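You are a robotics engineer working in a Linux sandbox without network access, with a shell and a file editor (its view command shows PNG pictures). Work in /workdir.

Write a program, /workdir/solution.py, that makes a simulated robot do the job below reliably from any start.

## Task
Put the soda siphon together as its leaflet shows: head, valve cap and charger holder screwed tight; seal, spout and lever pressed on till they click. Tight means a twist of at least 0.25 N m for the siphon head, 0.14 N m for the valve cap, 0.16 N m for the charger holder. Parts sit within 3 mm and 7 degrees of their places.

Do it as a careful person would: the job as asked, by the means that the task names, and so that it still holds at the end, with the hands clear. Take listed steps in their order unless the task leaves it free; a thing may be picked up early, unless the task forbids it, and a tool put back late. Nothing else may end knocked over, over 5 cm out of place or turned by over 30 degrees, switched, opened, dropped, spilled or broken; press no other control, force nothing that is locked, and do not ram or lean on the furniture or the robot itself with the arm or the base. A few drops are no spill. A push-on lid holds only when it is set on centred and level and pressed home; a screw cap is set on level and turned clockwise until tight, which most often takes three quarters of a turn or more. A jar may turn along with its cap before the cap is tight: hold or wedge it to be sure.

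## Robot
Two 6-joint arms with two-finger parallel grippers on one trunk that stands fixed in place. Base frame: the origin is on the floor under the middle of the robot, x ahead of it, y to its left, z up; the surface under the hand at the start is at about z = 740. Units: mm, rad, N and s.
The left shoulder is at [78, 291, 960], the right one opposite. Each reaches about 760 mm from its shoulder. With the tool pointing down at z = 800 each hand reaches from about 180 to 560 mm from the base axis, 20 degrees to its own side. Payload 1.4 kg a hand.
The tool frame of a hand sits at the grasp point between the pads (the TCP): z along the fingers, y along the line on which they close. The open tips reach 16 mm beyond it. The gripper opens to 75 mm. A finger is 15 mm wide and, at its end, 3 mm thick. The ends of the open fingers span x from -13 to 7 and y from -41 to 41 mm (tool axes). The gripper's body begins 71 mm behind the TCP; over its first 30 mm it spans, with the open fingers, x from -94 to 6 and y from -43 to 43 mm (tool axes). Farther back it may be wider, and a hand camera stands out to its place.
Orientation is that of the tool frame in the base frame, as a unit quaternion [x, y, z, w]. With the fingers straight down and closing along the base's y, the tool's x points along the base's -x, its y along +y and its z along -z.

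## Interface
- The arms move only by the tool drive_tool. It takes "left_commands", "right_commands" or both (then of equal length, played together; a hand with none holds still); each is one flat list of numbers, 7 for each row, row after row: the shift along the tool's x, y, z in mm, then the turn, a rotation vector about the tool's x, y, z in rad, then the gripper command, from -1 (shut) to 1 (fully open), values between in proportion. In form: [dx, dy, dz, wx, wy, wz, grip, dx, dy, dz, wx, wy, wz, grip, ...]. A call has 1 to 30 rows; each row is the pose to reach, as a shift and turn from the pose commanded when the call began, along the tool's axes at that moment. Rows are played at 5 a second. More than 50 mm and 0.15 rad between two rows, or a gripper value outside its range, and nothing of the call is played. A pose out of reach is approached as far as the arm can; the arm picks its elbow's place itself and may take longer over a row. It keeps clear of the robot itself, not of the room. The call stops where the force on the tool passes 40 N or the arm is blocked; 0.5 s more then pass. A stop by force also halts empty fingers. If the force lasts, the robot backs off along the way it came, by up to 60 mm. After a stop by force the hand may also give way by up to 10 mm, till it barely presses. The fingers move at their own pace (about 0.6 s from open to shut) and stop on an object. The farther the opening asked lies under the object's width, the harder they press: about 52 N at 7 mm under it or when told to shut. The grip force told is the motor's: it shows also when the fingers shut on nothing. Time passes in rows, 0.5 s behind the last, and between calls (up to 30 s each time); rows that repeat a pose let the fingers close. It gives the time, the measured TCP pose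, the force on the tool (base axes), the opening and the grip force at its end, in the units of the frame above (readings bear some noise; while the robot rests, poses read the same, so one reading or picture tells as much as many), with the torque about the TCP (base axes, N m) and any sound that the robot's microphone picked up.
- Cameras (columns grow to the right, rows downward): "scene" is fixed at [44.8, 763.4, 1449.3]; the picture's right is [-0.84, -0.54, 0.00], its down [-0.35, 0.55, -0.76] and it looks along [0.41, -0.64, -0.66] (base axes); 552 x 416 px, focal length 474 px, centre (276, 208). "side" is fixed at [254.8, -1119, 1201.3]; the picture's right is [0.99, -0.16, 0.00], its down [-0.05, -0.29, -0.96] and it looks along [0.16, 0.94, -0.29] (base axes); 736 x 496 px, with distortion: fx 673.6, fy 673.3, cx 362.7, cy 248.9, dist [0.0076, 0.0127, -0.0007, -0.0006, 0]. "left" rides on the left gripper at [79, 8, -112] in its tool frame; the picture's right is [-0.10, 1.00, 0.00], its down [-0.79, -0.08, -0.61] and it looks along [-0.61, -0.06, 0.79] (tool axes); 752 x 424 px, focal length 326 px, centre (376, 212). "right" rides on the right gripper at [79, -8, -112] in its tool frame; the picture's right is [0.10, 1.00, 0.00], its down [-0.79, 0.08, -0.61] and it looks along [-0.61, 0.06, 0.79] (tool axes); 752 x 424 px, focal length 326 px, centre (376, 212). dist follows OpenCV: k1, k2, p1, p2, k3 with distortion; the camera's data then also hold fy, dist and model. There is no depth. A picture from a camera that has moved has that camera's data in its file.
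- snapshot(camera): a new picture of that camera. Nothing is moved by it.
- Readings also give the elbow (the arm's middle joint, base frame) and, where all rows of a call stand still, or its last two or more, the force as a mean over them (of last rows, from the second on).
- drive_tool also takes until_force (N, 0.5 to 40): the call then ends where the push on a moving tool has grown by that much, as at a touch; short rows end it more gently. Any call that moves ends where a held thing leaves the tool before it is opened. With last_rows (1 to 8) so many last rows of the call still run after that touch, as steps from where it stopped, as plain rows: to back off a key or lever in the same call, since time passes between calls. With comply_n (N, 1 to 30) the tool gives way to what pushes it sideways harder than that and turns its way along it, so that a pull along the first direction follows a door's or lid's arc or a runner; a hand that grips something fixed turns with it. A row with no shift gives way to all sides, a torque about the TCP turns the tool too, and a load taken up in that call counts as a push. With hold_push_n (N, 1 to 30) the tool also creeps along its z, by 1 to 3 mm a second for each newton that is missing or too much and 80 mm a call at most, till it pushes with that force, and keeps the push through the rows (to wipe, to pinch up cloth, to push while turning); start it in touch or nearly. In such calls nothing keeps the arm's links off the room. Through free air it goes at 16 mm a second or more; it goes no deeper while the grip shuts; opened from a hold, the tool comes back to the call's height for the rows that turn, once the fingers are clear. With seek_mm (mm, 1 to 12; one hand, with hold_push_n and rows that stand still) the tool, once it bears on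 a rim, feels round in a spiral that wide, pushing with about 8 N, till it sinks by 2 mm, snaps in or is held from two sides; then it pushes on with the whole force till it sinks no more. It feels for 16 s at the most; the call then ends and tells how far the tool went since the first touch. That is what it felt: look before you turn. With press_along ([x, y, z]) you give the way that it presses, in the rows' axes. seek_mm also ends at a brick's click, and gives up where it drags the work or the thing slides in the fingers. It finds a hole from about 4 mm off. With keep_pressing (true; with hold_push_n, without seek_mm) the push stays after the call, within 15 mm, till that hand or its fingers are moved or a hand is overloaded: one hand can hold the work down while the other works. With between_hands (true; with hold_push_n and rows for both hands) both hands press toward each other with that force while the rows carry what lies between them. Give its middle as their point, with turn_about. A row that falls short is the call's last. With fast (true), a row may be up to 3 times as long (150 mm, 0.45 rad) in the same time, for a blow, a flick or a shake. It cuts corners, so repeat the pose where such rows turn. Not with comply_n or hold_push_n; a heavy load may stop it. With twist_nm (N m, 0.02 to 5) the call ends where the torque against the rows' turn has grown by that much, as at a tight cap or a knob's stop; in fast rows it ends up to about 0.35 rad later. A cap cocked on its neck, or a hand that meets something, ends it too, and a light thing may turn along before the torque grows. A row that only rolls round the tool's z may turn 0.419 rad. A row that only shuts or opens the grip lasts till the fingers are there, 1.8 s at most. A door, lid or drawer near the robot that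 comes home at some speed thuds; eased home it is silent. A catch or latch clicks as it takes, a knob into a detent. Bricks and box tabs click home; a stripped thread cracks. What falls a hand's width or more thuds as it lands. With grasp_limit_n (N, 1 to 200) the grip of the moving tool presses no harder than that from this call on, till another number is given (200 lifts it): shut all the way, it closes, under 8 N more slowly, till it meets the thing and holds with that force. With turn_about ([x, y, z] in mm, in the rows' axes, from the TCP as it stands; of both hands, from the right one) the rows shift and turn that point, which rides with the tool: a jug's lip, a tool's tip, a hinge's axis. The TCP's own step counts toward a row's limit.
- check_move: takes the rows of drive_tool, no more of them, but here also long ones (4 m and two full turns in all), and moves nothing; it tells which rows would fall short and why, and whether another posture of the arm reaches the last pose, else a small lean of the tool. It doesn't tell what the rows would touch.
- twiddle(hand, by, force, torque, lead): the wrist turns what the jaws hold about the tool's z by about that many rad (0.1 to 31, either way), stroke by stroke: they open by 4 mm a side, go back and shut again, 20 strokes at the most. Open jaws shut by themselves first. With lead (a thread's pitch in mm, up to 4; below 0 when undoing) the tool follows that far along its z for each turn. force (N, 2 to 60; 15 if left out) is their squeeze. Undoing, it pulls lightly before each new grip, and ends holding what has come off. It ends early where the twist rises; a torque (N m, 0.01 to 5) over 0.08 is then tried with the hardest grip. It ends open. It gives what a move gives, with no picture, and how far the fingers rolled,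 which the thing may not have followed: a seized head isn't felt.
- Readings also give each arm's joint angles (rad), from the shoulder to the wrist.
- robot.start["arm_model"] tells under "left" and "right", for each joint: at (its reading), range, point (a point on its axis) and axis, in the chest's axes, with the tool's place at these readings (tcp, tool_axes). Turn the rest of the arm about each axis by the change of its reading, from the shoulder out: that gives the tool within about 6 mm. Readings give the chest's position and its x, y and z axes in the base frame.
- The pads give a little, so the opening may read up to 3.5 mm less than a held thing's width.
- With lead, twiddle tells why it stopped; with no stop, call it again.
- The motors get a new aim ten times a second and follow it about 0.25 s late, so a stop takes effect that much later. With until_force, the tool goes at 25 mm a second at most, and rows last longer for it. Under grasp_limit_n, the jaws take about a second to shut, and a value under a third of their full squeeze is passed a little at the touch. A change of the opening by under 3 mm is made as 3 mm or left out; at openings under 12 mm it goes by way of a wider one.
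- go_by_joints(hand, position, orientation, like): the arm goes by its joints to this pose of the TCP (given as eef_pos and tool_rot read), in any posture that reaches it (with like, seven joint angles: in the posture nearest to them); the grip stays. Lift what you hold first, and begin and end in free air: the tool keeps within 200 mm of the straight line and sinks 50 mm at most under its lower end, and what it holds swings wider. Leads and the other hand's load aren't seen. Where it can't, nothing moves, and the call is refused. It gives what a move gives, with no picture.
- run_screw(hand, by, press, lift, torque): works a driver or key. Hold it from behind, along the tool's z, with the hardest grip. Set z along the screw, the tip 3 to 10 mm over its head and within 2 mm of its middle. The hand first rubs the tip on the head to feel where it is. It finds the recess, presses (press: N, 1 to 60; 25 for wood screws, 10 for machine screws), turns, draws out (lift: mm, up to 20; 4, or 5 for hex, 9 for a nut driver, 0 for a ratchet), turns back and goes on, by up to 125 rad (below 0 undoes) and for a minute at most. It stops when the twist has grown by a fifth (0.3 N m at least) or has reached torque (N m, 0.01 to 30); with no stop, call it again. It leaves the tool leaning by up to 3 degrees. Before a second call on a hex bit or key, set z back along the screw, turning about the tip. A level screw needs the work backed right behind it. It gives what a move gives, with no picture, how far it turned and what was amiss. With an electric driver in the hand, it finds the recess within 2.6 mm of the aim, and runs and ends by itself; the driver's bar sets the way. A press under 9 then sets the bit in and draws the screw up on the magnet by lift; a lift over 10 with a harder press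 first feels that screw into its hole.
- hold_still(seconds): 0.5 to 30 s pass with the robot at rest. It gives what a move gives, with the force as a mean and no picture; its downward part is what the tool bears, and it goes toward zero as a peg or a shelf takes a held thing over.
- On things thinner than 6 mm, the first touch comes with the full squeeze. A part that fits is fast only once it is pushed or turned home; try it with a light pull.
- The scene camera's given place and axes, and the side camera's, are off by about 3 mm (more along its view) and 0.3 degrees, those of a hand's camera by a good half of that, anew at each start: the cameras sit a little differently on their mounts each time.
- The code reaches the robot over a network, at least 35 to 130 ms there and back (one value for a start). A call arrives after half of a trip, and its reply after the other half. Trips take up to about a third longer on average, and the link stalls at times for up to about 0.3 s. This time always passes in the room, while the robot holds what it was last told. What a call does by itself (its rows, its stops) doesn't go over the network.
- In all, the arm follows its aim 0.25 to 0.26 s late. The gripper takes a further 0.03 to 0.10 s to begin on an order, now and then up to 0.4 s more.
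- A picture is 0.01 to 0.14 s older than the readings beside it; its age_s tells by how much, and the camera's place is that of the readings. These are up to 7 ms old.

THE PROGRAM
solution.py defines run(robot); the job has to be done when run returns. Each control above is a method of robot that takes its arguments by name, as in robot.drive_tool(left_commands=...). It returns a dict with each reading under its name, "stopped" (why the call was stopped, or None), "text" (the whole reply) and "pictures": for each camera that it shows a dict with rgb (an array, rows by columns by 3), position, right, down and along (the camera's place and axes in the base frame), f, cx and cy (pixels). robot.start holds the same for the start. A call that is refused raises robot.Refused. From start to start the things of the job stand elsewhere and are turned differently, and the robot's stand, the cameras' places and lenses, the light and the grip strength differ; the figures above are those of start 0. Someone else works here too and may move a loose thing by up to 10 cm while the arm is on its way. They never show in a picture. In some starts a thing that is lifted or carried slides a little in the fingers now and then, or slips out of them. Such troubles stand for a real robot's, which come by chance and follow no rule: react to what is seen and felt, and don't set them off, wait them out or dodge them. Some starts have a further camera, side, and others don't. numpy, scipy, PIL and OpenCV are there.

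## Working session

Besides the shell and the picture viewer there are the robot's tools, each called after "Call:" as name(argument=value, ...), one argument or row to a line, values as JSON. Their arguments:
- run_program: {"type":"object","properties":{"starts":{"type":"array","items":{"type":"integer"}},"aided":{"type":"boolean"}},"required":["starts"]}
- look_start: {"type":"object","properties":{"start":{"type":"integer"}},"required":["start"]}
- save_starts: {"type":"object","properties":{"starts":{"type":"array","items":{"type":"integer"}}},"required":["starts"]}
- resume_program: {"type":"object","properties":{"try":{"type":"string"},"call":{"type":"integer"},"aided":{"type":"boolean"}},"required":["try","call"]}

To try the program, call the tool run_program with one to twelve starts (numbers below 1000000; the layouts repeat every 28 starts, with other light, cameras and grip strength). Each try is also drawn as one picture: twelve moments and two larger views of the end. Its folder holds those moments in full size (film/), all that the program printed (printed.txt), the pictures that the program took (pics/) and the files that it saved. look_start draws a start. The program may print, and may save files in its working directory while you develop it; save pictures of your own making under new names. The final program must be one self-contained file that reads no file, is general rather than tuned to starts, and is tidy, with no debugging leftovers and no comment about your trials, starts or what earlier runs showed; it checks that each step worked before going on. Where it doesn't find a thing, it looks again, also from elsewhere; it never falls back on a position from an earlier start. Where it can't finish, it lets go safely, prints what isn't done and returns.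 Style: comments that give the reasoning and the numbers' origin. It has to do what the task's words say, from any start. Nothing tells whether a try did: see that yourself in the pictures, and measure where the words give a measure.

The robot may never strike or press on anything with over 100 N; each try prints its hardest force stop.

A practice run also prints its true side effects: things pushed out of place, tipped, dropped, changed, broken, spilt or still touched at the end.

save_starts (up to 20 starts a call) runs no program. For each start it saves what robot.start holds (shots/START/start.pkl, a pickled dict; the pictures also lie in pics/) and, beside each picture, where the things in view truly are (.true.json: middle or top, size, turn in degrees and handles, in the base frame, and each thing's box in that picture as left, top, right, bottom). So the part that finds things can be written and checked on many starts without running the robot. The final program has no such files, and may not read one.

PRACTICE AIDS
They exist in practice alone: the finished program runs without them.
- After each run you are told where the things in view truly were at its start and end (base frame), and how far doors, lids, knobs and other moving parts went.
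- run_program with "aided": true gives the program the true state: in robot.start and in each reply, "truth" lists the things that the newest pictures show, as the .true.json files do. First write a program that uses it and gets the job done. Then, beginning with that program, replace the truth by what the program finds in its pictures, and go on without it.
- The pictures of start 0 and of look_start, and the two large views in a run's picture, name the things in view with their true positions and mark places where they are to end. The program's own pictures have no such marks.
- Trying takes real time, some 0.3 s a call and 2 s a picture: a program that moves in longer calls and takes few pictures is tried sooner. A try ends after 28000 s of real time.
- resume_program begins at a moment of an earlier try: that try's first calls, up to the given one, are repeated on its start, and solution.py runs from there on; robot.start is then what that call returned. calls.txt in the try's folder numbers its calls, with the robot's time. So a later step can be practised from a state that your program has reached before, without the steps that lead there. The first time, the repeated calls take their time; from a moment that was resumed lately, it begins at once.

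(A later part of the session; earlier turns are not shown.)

View /workdir/view/b.png

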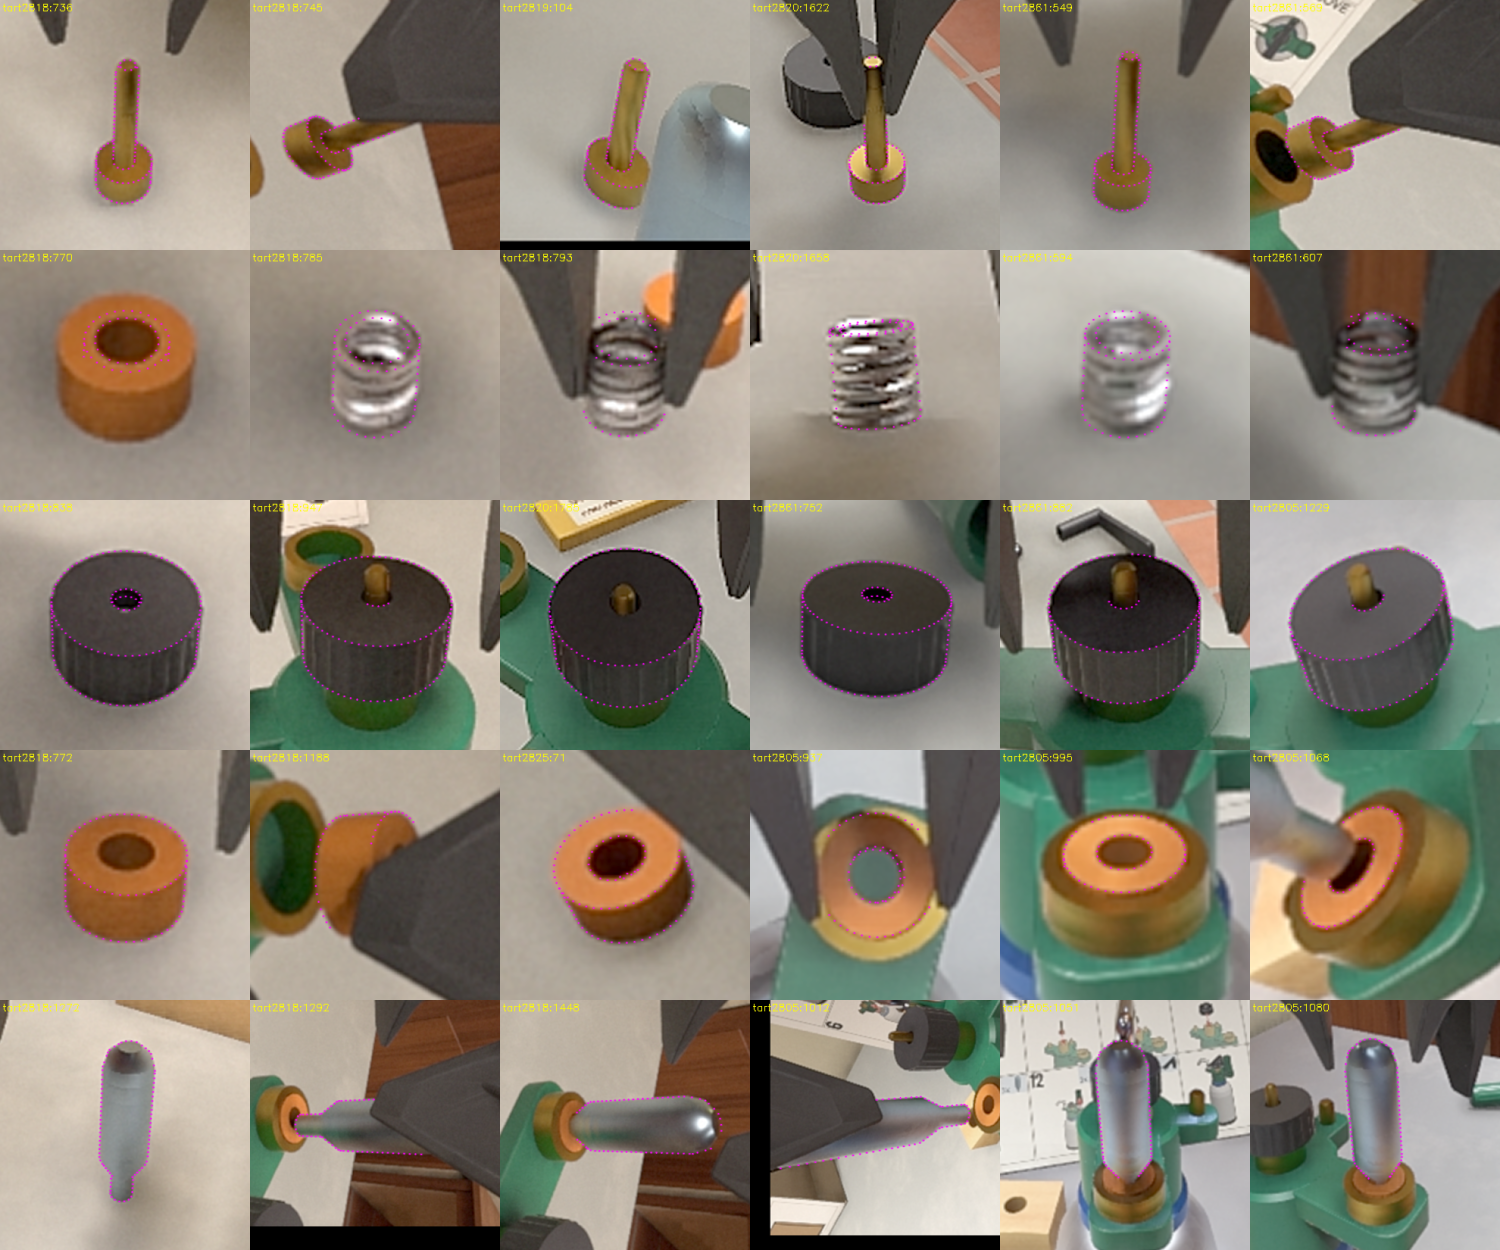

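```bash
cd /workdir; ls; wc -l src/*.py
```

```text
pics
runs
shots
solution.py
src
start0
tools
view
   280 src/a_geometry.py
    84 src/b_parts.py
   141 src/c_arm.py
   134 src/d_belief.py
   220 src/e_pictures.py
   298 src/f_sight.py
   201 src/g_motion.py
   320 src/h_plans.py
   381 src/i_skills.py
   200 src/j_fasten.py
   124 src/k_job.py
    92 src/z_debug.py
  2475 total
```

```bash
cd /workdir; cat src/a_geometry.py src/b_parts.py
```

```text
import functools
import itertools
import math
from dataclasses import dataclass

import cv2
import numpy as np
from scipy.sparse.csgraph import dijkstra
from scipy.spatial import ConvexHull, cKDTree
from scipy.spatial.transform import Rotation


# ---------------------------------------------------------------------------
# Poses: 4 x 4 matrices, in mm
# ---------------------------------------------------------------------------

UP = np.array([0.0, 0.0, 1.0])
TABLE = 740.0  # height of the table, from the task


def unit(v):
    return v / np.linalg.norm(v, axis=-1, keepdims=True)


def rot(vector):
    """Rotation matrix of a rotation vector."""
    return cv2.Rodrigues(np.asarray(vector, float))[0]


def rotvec(R):
    return cv2.Rodrigues(np.ascontiguousarray(R[:3, :3]))[0].ravel()


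def pose(p=(0, 0, 0), R=None):
    T = np.eye(4)
    T[:3, 3] = p
    if R is not None:
        T[:3, :3] = R[:3, :3]
    return T


def turn(axis, degrees):
    """A turn about the x, y or z axis, as a pose."""
    c, s = math.cos(math.radians(degrees)), math.sin(math.radians(degrees))
    i, j = {"x": (1, 2), "y": (2, 0), "z": (0, 1)}[axis]
    T = np.eye(4)
    T[i, i], T[i, j], T[j, i], T[j, j] = c, -s, s, c
    return T


def shift(x=0.0, y=0.0, z=0.0):
    return pose((x, y, z))


def inv(T):
    return pose(-T[:3, :3].T @ T[:3, 3], T[:3, :3].T)


def apply(T, points):
    return np.asarray(points, float) @ T[:3, :3].T + T[:3, 3]


def nudge(T, d):
    """T shifted by d[:3] and turned about its own origin by d[3:], in the outer axes."""
    return pose(T[:3, 3] + d[:3], rot(d[3:]) @ T[:3, :3])


def gap(A, B):
    """The six numbers d for which nudge(A, d) is B."""
    return np.r_[B[:3, 3] - A[:3, 3], rotvec(B[:3, :3] @ A[:3, :3].T)]


def adjoint(T):
    """Carries a twist (shift, turn) given in the frame T to one about the outer origin."""
    (x, y, z), R = T[:3, 3], T[:3, :3]
    A = np.zeros((6, 6))
    A[:3, :3] = A[3:, 3:] = R
    A[:3, 3:] = np.array([[0, -z, y], [z, 0, -x], [-y, x, 0]]) @ R
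    return A


def moved(T, twist):
    """T moved by a twist given in its own frame."""
    return T @ pose(twist[:3], rot(twist[3:]))


def blend(A, B, share):
    return nudge(A, gap(A, B) * share)


def angle(u, v):
    """Degrees between two directions."""
    return math.degrees(math.atan2(np.linalg.norm(np.cross(u, v)), np.dot(u, v)))


def swing(u, v):
    """The least rotation that takes direction u to direction v."""
    axis = np.cross(u, v)
    if np.linalg.norm(axis) < 1e-9:
        axis = np.cross(u, (0.6, 0.8, 0.0) if abs(u[2]) > 0.5 else UP)
    return rot(unit(axis) * math.radians(angle(u, v)))


def heading(v):
    return math.degrees(math.atan2(v[1], v[0]))


def wrap(degrees):
    return (degrees + 180) % 360 - 180


# ---------------------------------------------------------------------------
# Shapes: unions of turned profiles and convex blocks
# ---------------------------------------------------------------------------

class Lathe:
    """A profile of (radius, height) corners turned about an axis; it runs from below, outward, up."""

    def __init__(self, colour, profile, at=(0, 0, 0), axis=UP, creases=True):
        self.colour, self.profile = colour, np.array(profile, float)
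        self.frame = pose(at, swing(UP, unit(np.array(axis, float))))
        self.size = math.hypot(2 * self.profile[:, 0].max(), np.ptp(self.profile[:, 1]))
        step = np.diff(self.profile, axis=0)
        slope = np.arctan2(step[:, 1], step[:, 0])
        bend = np.abs(wrap(np.degrees(slope - np.roll(slope, 1))))
        # Corners that bend by under 50 degrees are shaded smoothly and show only in the outline.
        self.rings = [(*c, step[i - 1], step[i], creases and bend[i] > 50)
                      for i, c in enumerate(self.profile[:-1]) if c[0] > 0]

    def cast(self, eye, rays):
        """Distance along each ray to the first of the cone faces."""
        eye = (eye - self.frame[:3, 3]) @ self.frame[:3, :3]
        rays = rays @ self.frame[:3, :3]
        (r0, z0), (dr, dz) = self.profile[:-1].T, np.diff(self.profile, axis=0).T
        oo, od, rise = eye[:2] @ eye[:2], (rays[:, :2] @ eye[:2])[:, None], rays[:, 2:]
        dd = 1 - rise ** 2
        a, b = dz * r0 + dr * (eye[2] - z0), dr * rise
        best = np.full(len(rays), np.inf)
        with np.errstate(invalid="ignore", divide="ignore"):
            root = np.abs(dz) * np.sqrt(dz ** 2 * (od ** 2 - dd * oo) + dd * a * a - 2 * a * b * od + b * b * oo)
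            for sign in (-1, 1):
                t = (a * b - dz ** 2 * od + sign * root) / (dz ** 2 * dd - b * b)
                r, z = np.sqrt(oo + t * (2 * od + t * dd)) - r0, eye[2] + t * rise - z0
                along = (r * dr + z * dz) / (dr ** 2 + dz ** 2)
                hit = (t > 0) & (along >= 0) & (along <= 1) & (np.abs(r * dz - z * dr) < 0.01)
                best = np.minimum(best, np.where(hit, t, np.inf).min(axis=1))
        return best

    def edges(self, eye, step):
        """Points and tangents of the rings and of the outline as seen from the eye."""
        eye = (eye - self.frame[:3, 3]) @ self.frame[:3, :3]
        found = [np.zeros((6, 0))]
        for r, z, before, after, crease in self.rings:
            count = min(max(int(2 * np.pi * r / step), 8), 72)
            a = np.arange(count) * (2 * np.pi / count)
            c, s = np.cos(a), np.sin(a)
            out, up = eye[0] * c + eye[1] * s - r, eye[2] - z
            outline = (before[1] * out - before[0] * up) * (after[1] * out - after[0] * up) < 0
            found.append(np.array([r * c, r * s, 0 * a + z, -s, c, 0 * a])[:, outline | crease])
        for (r0, z0), (dr, dz) in zip(self.profile, np.diff(self.profile, axis=0)):
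            reach, a, length = dz * math.hypot(eye[0], eye[1]), dz * r0 + dr * (eye[2] - z0), math.hypot(dr, dz)
            if reach > abs(a):
                count = min(max(int(length / step), 1), 40)
                share = (np.arange(count) + 0.5) / count
                for sign in (-1, 1):
                    at = math.atan2(eye[1], eye[0]) + sign * math.acos(a / reach)
                    c, s, r, one = math.cos(at), math.sin(at), r0 + share * dr, np.full(count, 1 / length)
                    found.append(np.array([r * c, r * s, z0 + share * dz, dr * c * one, dr * s * one, dz * one]))
        found = np.hstack(found).T
        return apply(self.frame, found[:, :3]), found[:, 3:] @ self.frame[:3, :3].T

    def skin(self, step):
        """Points all over the surface, at most a step apart."""
        points = []
        for a, b in zip(self.profile, self.profile[1:]):
            for r, z in np.linspace(a, b, int(np.linalg.norm(b - a) / step) + 1, endpoint=False):
                at = np.linspace(0, 2 * np.pi, int(2 * np.pi * r / step) + 3, endpoint=False)
                points.append(np.c_[r * np.cos(at), r * np.sin(at), 0 * at + z])
        return apply(self.frame, np.vstack(points))


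class Block:
    """The convex hull of some corners."""

    def __init__(self, colour, corners):
        hull = ConvexHull(np.array(corners, float))
        self.colour, self.corners, self.facets = colour, hull.points, hull.simplices
        self.planes, self.size = np.unique(hull.equations.round(5), axis=0), np.linalg.norm(np.ptp(hull.points, axis=0))
        sides = [(hull.points[np.delete(facet, k)], hull.equations[[i, j]])
                 for i, facet in enumerate(hull.simplices) for k, j in enumerate(hull.neighbors[i])
                 if i < j and hull.equations[i, :3] @ hull.equations[j, :3] < 0.9999]
        self.ends, self.faces = (np.array(column) for column in zip(*sides))

    def cast(self, eye, rays):
        facing = rays @ self.planes[:, :3].T
        with np.errstate(invalid="ignore", divide="ignore"):
            t = -(self.planes @ np.r_[eye, 1]) / facing
        enter, leave = np.where(facing < 0, t, 0).max(axis=1), np.where(facing >= 0, t, np.inf).min(axis=1)
        return np.where((enter > 0) & (enter <= leave), enter, np.inf)

    def edges(self, eye, step):
        outline = (self.faces[..., :3] @ eye + self.faces[..., 3]).prod(axis=1) < 0
        sharp = self.faces[..., :3].prod(axis=1).sum(axis=1) < 0.6
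        starts, ways = self.ends[:, 0], self.ends[:, 1] - self.ends[:, 0]
        counts = np.minimum(np.linalg.norm(ways, axis=1) / step, 40).astype(int) * (outline | sharp)
        side = np.repeat(np.arange(len(counts)), counts)
        share = (np.arange(len(side)) - (np.cumsum(counts) - counts)[side] + 0.5) / counts[side]
        return starts[side] + share[:, None] * ways[side], unit(ways[side])

    def skin(self, step):
        points = []
        for a, b, c in self.corners[self.facets]:
            n = int(max(np.linalg.norm(b - a), np.linalg.norm(c - a), np.linalg.norm(c - b)) / step) + 1
            i, j = np.triu_indices(n + 1)
            points.append(a + i[:, None] / n * (b - a) + (n - j)[:, None] / n * (c - a))
        return np.vstack(points)


def box(colour, x, y, z):
    return Block(colour, [(a, b, c) for a in x for b in y for c in z])


def ring(colour, inner, outer, low, high, at=(0, 0, 0)):
    return Lathe(colour, [(inner, low), (outer, low), (outer, high), (inner, high)] + [(inner, low)] * int(inner > 0), at)


def thinned(points, step):
    """One point of each cell of a grid."""
    return points[np.unique(np.floor(points / step), axis=0, return_index=True)[1]]


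class Shape:
    def __init__(self, *solids, step=5.0):
        self.solids = solids
        points = np.vstack([s.skin(step) for s in solids])
        self.skin = np.vstack([thinned(points, step * 0.7), thinned(points[ConvexHull(points).vertices], step * 0.4)])
        self.middle = (points.min(axis=0) + points.max(axis=0)) / 2
        self.radius = np.linalg.norm(self.skin - self.middle, axis=1).max() + 1

    def cast(self, T, eye, rays):
        """For rays from the eye to this shape at pose T: the distance to it, and its colour there."""
        eye, rays = (eye - T[:3, 3]) @ T[:3, :3], rays @ T[:3, :3]
        depth, colour = np.full(len(rays), np.inf), np.zeros(len(rays), int)
        to = self.middle - eye
        near = np.flatnonzero(to @ to - np.maximum(rays @ to, 0) ** 2 < self.radius ** 2)
        if len(near):
            t = np.array([s.cast(eye, rays[near]) for s in self.solids])
            depth[near] = t.min(axis=0)
            colour[near] = np.array([s.colour for s in self.solids])[t.argmin(axis=0)] * np.isfinite(depth[near])
        return depth, colour

    def edges(self, T, eye, step):
        """Edge points and tangents in the shape's own frame, hidden ones included; sparser on large solids."""
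        found = [s.edges((eye - T[:3, 3]) @ T[:3, :3], max(step, s.size / 36)) for s in self.solids]
        return np.vstack([p for p, _ in found]), np.vstack([t for _, t in found])


class Assembly:
    """Several (shape, pose) bodies that show in a picture as one shape."""

    def __init__(self, bodies):
        self.bodies, self.solids = bodies, [solid for shape, _ in bodies for solid in shape.solids]
        self.middle = np.mean([apply(at, shape.middle) for shape, at in bodies], axis=0)

    def cast(self, T, eye, rays):
        return cast([(shape, T @ at) for shape, at in self.bodies], eye, rays)

    def edges(self, T, eye, step):
        found = [(at, *shape.edges(T @ at, eye, step)) for shape, at in self.bodies]
        return np.vstack([apply(at, p) for at, p, _ in found]), np.vstack([t @ at[:3, :3].T for at, _, t in found])


def cast(bodies, eye, rays):
    """Distance and colour of the nearest of some (shape, pose) bodies along each ray."""
    depth, colour = np.full(len(rays), np.inf), np.zeros(len(rays), int)
    for shape, T in bodies:
        d, c = shape.cast(T, eye, rays)
        colour = np.where(d < depth, c, colour)
        depth = np.minimum(d, depth)
    return depth, colour


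# ---------------------------------------------------------------------------
# The parts. Each is drawn upright as it is fitted, its origin at the middle of its lower end.
# Sizes (mm) were measured by fitting these outlines to close pictures from several sides.
# ---------------------------------------------------------------------------

NOTHING, BLUE, RED, ORANGE, YELLOW, BRASS, GREEN, BLACK, WHITE, SLATE, METAL, THREAD, WOOD, PAPER, ROBOT = range(15)


def tube(colour, radius, a, b):
    """A round rod from a to b."""
    length = math.dist(a, b)
    return Lathe(colour, [(0, 0), (radius, 0), (radius, length), (0, length)], a, np.subtract(b, a), creases=False)


def head_arm(degrees, length, half_width, rounding):
    """One of the three flat arms of the head, with rounded corners at its end."""
    plan = [(10, half_width)] + [(length - rounding * (1 - math.cos(a)), half_width - rounding * (1 - math.sin(a)))
                                 for a in np.radians([0, 30, 60, 90])]
    corners = [(x, side * y, z) for x, y in plan for side in (-1, 1) for z in (27.2, 37.95)]
    return Block(GREEN, apply(turn("z", degrees), corners))


def head_pin(at):
    return Lathe(BRASS, [(0, 38), (3.8, 38), (3.8, 47.5), (2.8, 50), (0, 50)], at)


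INLET, SPOUT_PIN, LEVER_PIN = (51.2, 0, 0), (-37.9, 0, 0), (0, 32.5, 0)
SPOUT_PATH = [(0, 0, 20), (0, 0, 26.2), (4.9, 0, 31.8), (29, 0, 32.6), (47, 0, 7.9)]

SHAPES = {
    "bottle": Shape(ring(BLACK, 0, 44.5, 0, 12),
                    Lathe(METAL, [(0, 1), (43.7, 1), *[(17 + 26.7 * math.cos(a), 122 + 36 * math.sin(a))
                                                       for a in np.radians(range(0, 91, 15))], (0, 158)], creases=False),
                    ring(METAL, 12.8, 17.1, 158, 171), ring(THREAD, 12.8, 17.1, 171, 185), step=7),
    "collar": Shape(ring(BLUE, 18.6, 28, 0, 9)),
    "sleeve": Shape(Lathe(WHITE, [(8.8, 0), (12.3, 0), (12.3, 55.9), (17.4, 55.9), (17.4, 59), (8.8, 59), (8.8, 0)])),
    "riser": Shape(Lathe(YELLOW, [(0, 0), (3.9, 0), (3.9, 158), (8.2, 169.7), (15.8, 169.7), (15.8, 172.9),
                                  (4, 172.9), (4, 180), (0, 180)])),
    "gasket": Shape(ring(RED, 5.8, 17, 0, 6)),
    "head": Shape(Lathe(GREEN, [(0, 26), (18, 26), (18, 0), (23.2, 0), (23.2, 38), (0, 38)]),
                  ring(BRASS, 6.7, 11.2, 38, 62), ring(BRASS, 9.9, 13.4, 38, 47.2, INLET),
                  head_pin(SPOUT_PIN), head_pin(LEVER_PIN),
                  head_arm(0, 64.3, 13.9, 7), head_arm(180, 48.6, 11.3, 5), head_arm(90, 40.7, 8.6, 6), step=4),
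    "piston": Shape(Lathe(BRASS, [(0, 0), (6.3, 0), (6.3, 6.7), (2.4, 6.7), (2.4, 33), (1.8, 36), (0, 36)]), step=3),
    "spring": Shape(ring(METAL, 4.5, 5.8, 0, 13), step=3),
    "cap": Shape(Lathe(BLACK, [(12, 0), (16, 0), (16, 15), (3.3, 15), (3.3, 12.5), (12, 12.5), (12, 0)]), step=4),
    "spout": Shape(Lathe(METAL, [(0, 14), (4, 14), (4, 0), (7.7, 0), (7.7, 20), (0, 20)]),
                   *[tube(METAL, 4.2, a, b) for a, b in zip(SPOUT_PATH, SPOUT_PATH[1:])], step=4),
    "seal": Shape(ring(ORANGE, 4.3, 9.5, 0, 9.7), step=3),
    "charger": Shape(Lathe(SLATE, [(0, 0), (4.2, 0), (4.2, 9.8), (8.9, 18), (8.9, 55.6), (7.4, 61), (4.4, 64),
                                   (0, 64)]), step=4),
    "holder": Shape(Lathe(GREEN, [(0, 69), (11.2, 68.9), (11.2, 12), (14.2, 11.9), (14.2, 0), (17.3, 0), (17.3, 12.3),
                                  (14.8, 12.4), (14.8, 68), (10, 73), (0, 73)])),
    "lever": Shape(Lathe(BLACK, [(0, 14), (4, 14), (4, 0), (7.9, 0), (7.9, 44), (0, 44)]),
                   Block(BLACK, [(x, side * w, z) for x, w in ((0, 7), (73, 10.3), (77, 6.2))
                                 for side in (-1, 1) for z in (37.4, 43.8)]), step=4),
    # Not parts, but in the way: the draining block, and the A3 leaflet that leans back by 27 degrees.
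    "block": Shape(box(WOOD, (-90, 90), (-28, 28), (0, 38)), step=8),
    "leaflet": Shape(Block(PAPER, [(x + d, y, z) for x, z in ((0, 0), (134, 265)) for d in (0, 2) for y in (-210, 210)]),
                     step=14),
}

ROUND = set(SHAPES) - {"head", "spout", "lever", "block", "leaflet"}

# How each may rest on the table, as its turn about its x axis; the usual way first. The odd angles
# are those of a part lying on its wide end and its narrow one.
RESTS = {
    "bottle": [0], "collar": [0], "sleeve": [0, 84.8, 180], "riser": [86], "gasket": [0], "head": [0],
    "piston": [0, 98.4], "spring": [0, 90], "cap": [0, 180, 90], "spout": [92, -92], "seal": [0, 90],
    "charger": [0, 90], "holder": [92.6, 0], "lever": [90, -90], "block": [0], "leaflet": [0],
}

# The rests in which a part may be set down on its way: it stays put, and can be taken up again.
SETTLED = {name: RESTS[name] if name in ("spout", "lever") else RESTS[name][:1] for name in RESTS} | {
    "sleeve": [0, 84.8], "charger": [90], "holder": [92.6, 0], "cap": [0, 90], "piston": [0, 98.4]}


def resting(name, tilt, x, y, degrees):
    """The pose of a thing on the table with its middle over (x, y)."""
    T = turn("z", degrees) @ turn("x", tilt)
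    middle = apply(T, SHAPES[name].middle)
    return shift(x - middle[0], y - middle[1], TABLE - apply(T, SHAPES[name].skin)[:, 2].min()) @ T
```

```bash
cd /workdir; cat src/c_arm.py src/d_belief.py
```

```text
# ---------------------------------------------------------------------------
# The arms. Link lengths and joint ranges are those of robot.start["arm_model"].
# ---------------------------------------------------------------------------

SIDE = {"left": 1, "right": -1}
OTHER = {"left": "right", "right": "left"}
UPPER_ARM, FOREARM, FOREARM_BEND, WRIST = 264.0, math.hypot(245, 60), math.atan2(60, 245), 74.0
WRIST_TO_TCP = np.array([44.0, 0.0, 166.3])
JOINT_LOW = np.array([-2.583, -1.536, 0.035, -1.536, 0.035, -2.059])
JOINT_HIGH = np.array([3.019, 2.059, 3.054, 1.536, 3.107, 2.059])
DOWN = np.diag([-1.0, 1.0, -1.0, 1.0])  # fingers straight down, camera on the robot's side
OPEN = 75.0


def shoulder(hand):
    return np.array([60.0, 300.0 * SIDE[hand], 960.0])


def chain(hand, q):
    """The tool's pose, and a point and the axis of each joint."""
    side = SIDE[hand]
    q1, q2, q3, q4, q5, q6 = np.degrees(q)
    one = pose(shoulder(hand)) @ turn("z", -side * q1)
    two = one @ shift(x=20) @ turn("y", q2)
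    three = two @ shift(z=UPPER_ARM) @ turn("y", q3 - 90)
    four = three @ shift(245, 0, 60) @ turn("y", q4 - 90)
    five = four @ shift(z=-WRIST) @ turn("x", side * (q5 - 90))
    points = np.array([T[:3, 3] for T in (one, two, three, four, five, five)])
    axes = np.array([-side * UP, one[:3, 1], one[:3, 1], one[:3, 1], side * four[:3, 0], side * five[:3, 2]])
    return five @ turn("z", side * q6) @ DOWN @ pose(WRIST_TO_TCP), points, axes


def joints(hand, T):
    """The joint angles for a tool pose, or for an array of them. Out of reach, the elbow passes its limit."""
    side = SIDE[hand]
    x, y, z = np.moveaxis(T[..., :3, 3] - T[..., :3, :3] @ WRIST_TO_TCP - shoulder(hand), -1, 0)
    bearing = np.arctan2(y, x)
    c, s, M = np.cos(bearing), np.sin(bearing), np.moveaxis(T @ DOWN, (-2, -1), (0, 1))
    ahead, across = c * M[0] + s * M[1], c * M[1] - s * M[0]
    pitch, lean = np.arctan2(ahead[2], M[2, 2]), np.arcsin(np.clip(-across[2], -1, 1))
    out, up = np.hypot(x, y) - 20 + WRIST * np.sin(pitch), z + WRIST * np.cos(pitch)
    cosine = (out ** 2 + up ** 2 - UPPER_ARM ** 2 - FOREARM ** 2) / (2 * UPPER_ARM * FOREARM)
    elbow = np.arccos(np.clip(cosine, -1, 1)) - 2 * np.maximum(cosine - 1, 0)
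    q2 = np.arctan2(out, up) - np.arctan2(FOREARM * np.sin(elbow), UPPER_ARM + FOREARM * np.cos(elbow))
    q3 = elbow + FOREARM_BEND
    return np.stack([-side * bearing, q2, q3, pitch - q2 - q3 + np.pi, np.pi / 2 + side * lean,
                     side * np.arctan2(across[0], across[1])], axis=-1)


def leeway(q):
    """How far (rad) a posture is from a joint's limit or from the straight arm; below zero beyond."""
    return np.minimum(np.minimum(q - JOINT_LOW, JOINT_HIGH - q).min(axis=-1), (q[..., 2] - FOREARM_BEND) / 2)


# N m per rad by which each joint is commanded beyond where it stands, measured by pressing on the table.
# The two large joints are set lower than that, for what the links give besides.
STIFFNESS = np.array([400, 260, 220, 14, 12.5, 9])


def leading(hand, T, force):
    """The pose to command so that the fingertips, held at T, push with a force."""
    if not force.any():
        return T
    q = joints(hand, T)
    _, points, axes = chain(hand, q)
    return chain(hand, q + np.cross(axes, apply(T, (0, 0, 12)) - points) @ force / 1000 / STIFFNESS)[0]


# One sigma of each joint's offset (rad), and of the shoulder's place (mm) and tilt (rad).
OFFSETS, SHOULDER_ERROR = np.array([0.01, 0.012, 0.02, 0.03, 0.03, 0.03]), np.array([7, 2, 2, 0.003, 0.01, 0.003])
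# The joints give under the gripper's weight by about so many rad for each 100 mm of its lever, give or take half.
SAG, SAG_TERMS = np.array([0, 0.0025, 0.003, 0.012, 0.012, 0.012]), slice(30, 36)


def error_terms(hand, q):
    """The ways in which the tool may truly lie off its reading: twists about the base origin, one sigma each.

    The sizes come from comparing pictures with readings in many postures: every joint has an offset
    of 1 to 2 degrees and a smaller share that grows with its angle, the wrist sags under the
    gripper, and the shoulder may sit up to a centimetre off.
    """
    T, points, axes = chain(hand, q)
    spins = np.hstack([np.cross(points, axes), axes])
    swung = q - (0, 0.5, 1.5, 0.8, 1.57, 0)
    weight = np.cross(apply(T, (-30, 0, -100)) - points, -UP) / 100
    sag = (weight * axes).sum(axis=1)
    factors = [OFFSETS, 0.008 * np.sin(swung), 0.008 * (1 - np.cos(swung)), 0.002 * np.sin(2 * swung),
               sag * SAG / 2]
    terms = [spins * f[:, None] for f in factors]
    terms.insert(1, adjoint(pose(shoulder(hand))).T * SHOULDER_ERROR[:, None])
    terms.append(adjoint(T).T * np.array([1, 1, 1, 0.002, 0.002, 0.002])[:, None])
    return np.vstack(terms).T


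def camera_mount(hand):
    """Where the hand's camera sits in the tool frame, from the task."""
    s = SIDE[hand]
    right, along = unit(np.array([-0.0965 * s, 0.9953, 0.0008 * s])), unit(np.array([-0.6096, -0.0598 * s, 0.7905]))
    down = unit(np.cross(along, right))
    return pose((79.3, 8 * s, -112.2), np.c_[np.cross(down, along), down, along])


# A finger's sections as (z, x of its back, thickness), measured in pictures; its front lies at x = 6.
FINGER_SECTIONS = [(16, -3.4, 1.9), (8.8, -11.7, 3.8), (-12.3, -26.6, 7.5), (-38, -43.9, 18.3), (-54, -64, 25),
                   (-71, -94, 25)]


def finger_blocks(side):
    def section(z, back, thick):
        return [(6, 0, z), (6, side * thick, z), (back, 0, z), (back, side * min(thick, 3), z)]
    return [Block(ROBOT, section(*a) + section(*b)) for a, b in zip(FINGER_SECTIONS, FINGER_SECTIONS[1:])]


def palm_solids(hand):
    """The gripper's body, its motors, and the camera on its stalk, as the other hand's camera shows them."""
    return [box(ROBOT, (-100, 8), (-48, 48), (-92, -68)), ring(ROBOT, 0, 31, -200, -92, (-44, 0, 0)),
            box(ROBOT, (-14, 75), (-12, 12), (-130, -120)),
            Block(ROBOT, apply(camera_mount(hand), box(ROBOT, (-15, 15), (-15, 15), (-28, -1)).corners))]


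FINGERS = {side: Shape(*finger_blocks(side), step=3) for side in (-1, 1)}
FINGERTIPS = {side: Shape(*finger_blocks(side)[:3]) for side in (-1, 1)}
PALMS = {hand: Shape(*palm_solids(hand), step=10) for hand in SIDE}

# The plate that carries the arms, the mast and the shoulders, as check_move feels them.
TRUNK = Shape(box(ROBOT, (-20, 150), (-460, 460), (780, 848)), box(ROBOT, (-20, 45), (-70, 70), (848, 1400)),
              *[ring(ROBOT, 0, 50, 848, 1000, shoulder(hand) * (1, 1, 0)) for hand in SIDE], step=14)


def gripper(hand, T, opening):
    """The (shape, pose) bodies of a hand."""
    return [(FINGERS[side], T @ shift(y=side * opening / 2)) for side in (-1, 1)] + [(PALMS[hand], T)]


def limbs(hand, q):
    """Middles and radii of balls that cover the forearm, the wrist and the motor that stands out from it."""
    _, points, axes = chain(hand, q)
    return (np.vstack([np.linspace(points[2], points[3], 7), points[4] + np.outer((0, 40, 75), SIDE[hand] * axes[4])]),
            np.r_[np.linspace(75, 42, 7), 40, 42, 44])


# ---------------------------------------------------------------------------
# What is known: one Kalman filter over the errors of both arms and the poses of all things
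# ---------------------------------------------------------------------------

def sigmas(mm, degrees):
    """Six standard deviations of a twist, from one or three each for shift and turn."""
    return np.r_[np.broadcast_to(mm, 3), np.radians(np.broadcast_to(degrees, 3))]


# What error_terms leaves unexplained: about a millimetre, alike in postures within half a radian.
DRIFT, DRIFT_SPAN = sigmas(0.9, 0.2), 0.8


class Belief:
    """A tree of frames. Each hangs on a parent (None is the table) and has six error states, a twist in itself.

    Every picture ties a camera to the things it shows, so the arms' errors are learnt as the job goes
    on, and the pose of a held part against its seat ends up far better known than either alone.
    """

    def __init__(self):
        self.parent, self.local, self.index = {}, {}, {}
        self.read, self.q, self.terms, self.errors = {}, {}, {}, {}
        self.P = np.zeros((0, 0))
        for hand in SIDE:
            count = error_terms(hand, JOINT_LOW).shape[1]
            self.errors[hand] = np.zeros(count)
            self.errors[hand][SAG_TERMS] = 2
            self.reserve(hand + " arm", np.eye(count))
            self.add(hand, hand + " arm", pose(), np.diag(DRIFT ** 2))
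            self.add(hand + " eye", hand, camera_mount(hand), np.diag(sigmas(1.7, 0.2) ** 2))

    def reserve(self, name, spread):
        if name not in self.index:
            self.index[name] = slice(len(self.P), len(self.P) + len(spread))
            self.P = np.pad(self.P, (0, len(spread)))
        own = self.index[name]
        self.P[own, :] = self.P[:, own] = 0
        self.P[own, own] = spread

    def add(self, name, parent, local, spread):
        self.parent[name], self.local[name] = parent, local
        self.reserve(name, spread)

    def things(self):
        return [name for name in self.parent if name in SHAPES]

    def root(self, name):
        """The hand that carries a thing, or the lowest thing of its stack."""
        while name not in SIDE and self.parent[name]:
            name = self.parent[name]
        return name

    def note(self, hand, T, q):
        """Takes in a reading of an arm."""
        if hand in self.q:
            keep, own = math.exp(-np.linalg.norm(q - self.q[hand]) / DRIFT_SPAN), self.index[hand]
            self.local[hand] = blend(pose(), self.local[hand], keep)
            self.P[own, :] *= keep
            self.P[:, own] *= keep
            self.P[own, own] += np.diag(DRIFT ** 2) * (1 - keep ** 2)
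        self.read[hand], self.q[hand], self.terms[hand] = T, q, error_terms(hand, q)

    def corrected(self, hand, T, terms):
        shift_, turn_ = np.split(terms @ self.errors[hand], 2)
        return nudge(T, np.r_[shift_ + np.cross(turn_, T[:3, 3]), turn_])

    def reading_for(self, hand, goal):
        """What the arm will read when its tool truly is at the goal."""
        T = goal
        for _ in range(3):
            true = self.corrected(hand, T, error_terms(hand, joints(hand, T))) @ self.local[hand]
            T = nudge(T, gap(true, goal))
        return T

    def posture(self, hand, T):
        """Nearly the joint angles for one true pose or many: only the two largest kinds of error are allowed for."""
        errors = self.errors[hand]
        return joints(hand, pose(-errors[6:9] * SHOULDER_ERROR[:3]) @ T) - errors[:6] * OFFSETS

    def pose(self, name):
        if name is None:
            return pose()
        if name.endswith(" arm"):
            hand = name.split()[0]
            return self.corrected(hand, self.read[hand], self.terms[hand])
        return self.pose(self.parent[name]) @ self.local[name]

    def jacobian(self, name):
        """From the error states to the frame's twist about the base origin."""
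        J = np.zeros((6, len(self.P)))
        while name and not name.endswith(" arm"):
            J[:, self.index[name]] = adjoint(self.pose(name))
            name = self.parent[name]
        if name:
            J[:, self.index[name]] = self.terms[name.split()[0]]
        return J

    def relative(self, name, other, frame=None):
        """From the error states to a frame's twist against another, told in the given frame or its own."""
        return adjoint(inv(self.pose(name) if frame is None else frame)) @ (self.jacobian(name) - self.jacobian(other))

    def spread(self, name, other, frame=None):
        H = self.relative(name, other, frame)
        return H @ self.P @ H.T

    def learn(self, H, information, pull):
        """Takes in a measurement of H times the errors, given as its information matrix and vector."""
        PH = self.P @ H.T
        gain = PH @ np.linalg.inv(np.eye(len(H)) + information @ H @ PH)
        self.P -= gain @ information @ PH.T
        self.P = (self.P + self.P.T) / 2
        change = gain @ pull
        for name in self.parent:
            self.local[name] = moved(self.local[name], change[self.index[name]])
        for hand in SIDE:
            self.errors[hand] += change[self.index[hand + " arm"]]

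    def loosen(self, name, noise, frame=None):
        """Admits that a frame may have moved, by six sigmas told in the given frame or its own."""
        A = np.eye(6) if frame is None else adjoint(inv(self.pose(name)) @ frame)
        self.P[self.index[name], self.index[name]] += A @ np.diag(noise ** 2) @ A.T

    def hang(self, name, parent, T, frame, kept, noise):
        """Hangs a thing on a new parent at pose T. Its errors along the kept axes of a frame stay, the others end."""
        rows = adjoint(inv(T) @ frame) @ np.diag(kept) @ self.relative(name, parent, frame)
        own, across = self.index[name], rows @ self.P
        itself = across @ rows.T
        self.P[own, :], self.P[:, own] = across, across.T
        self.P[own, own] = itself
        self.parent[name], self.local[name] = parent, inv(self.pose(parent)) @ T
        self.loosen(name, noise, frame)
```

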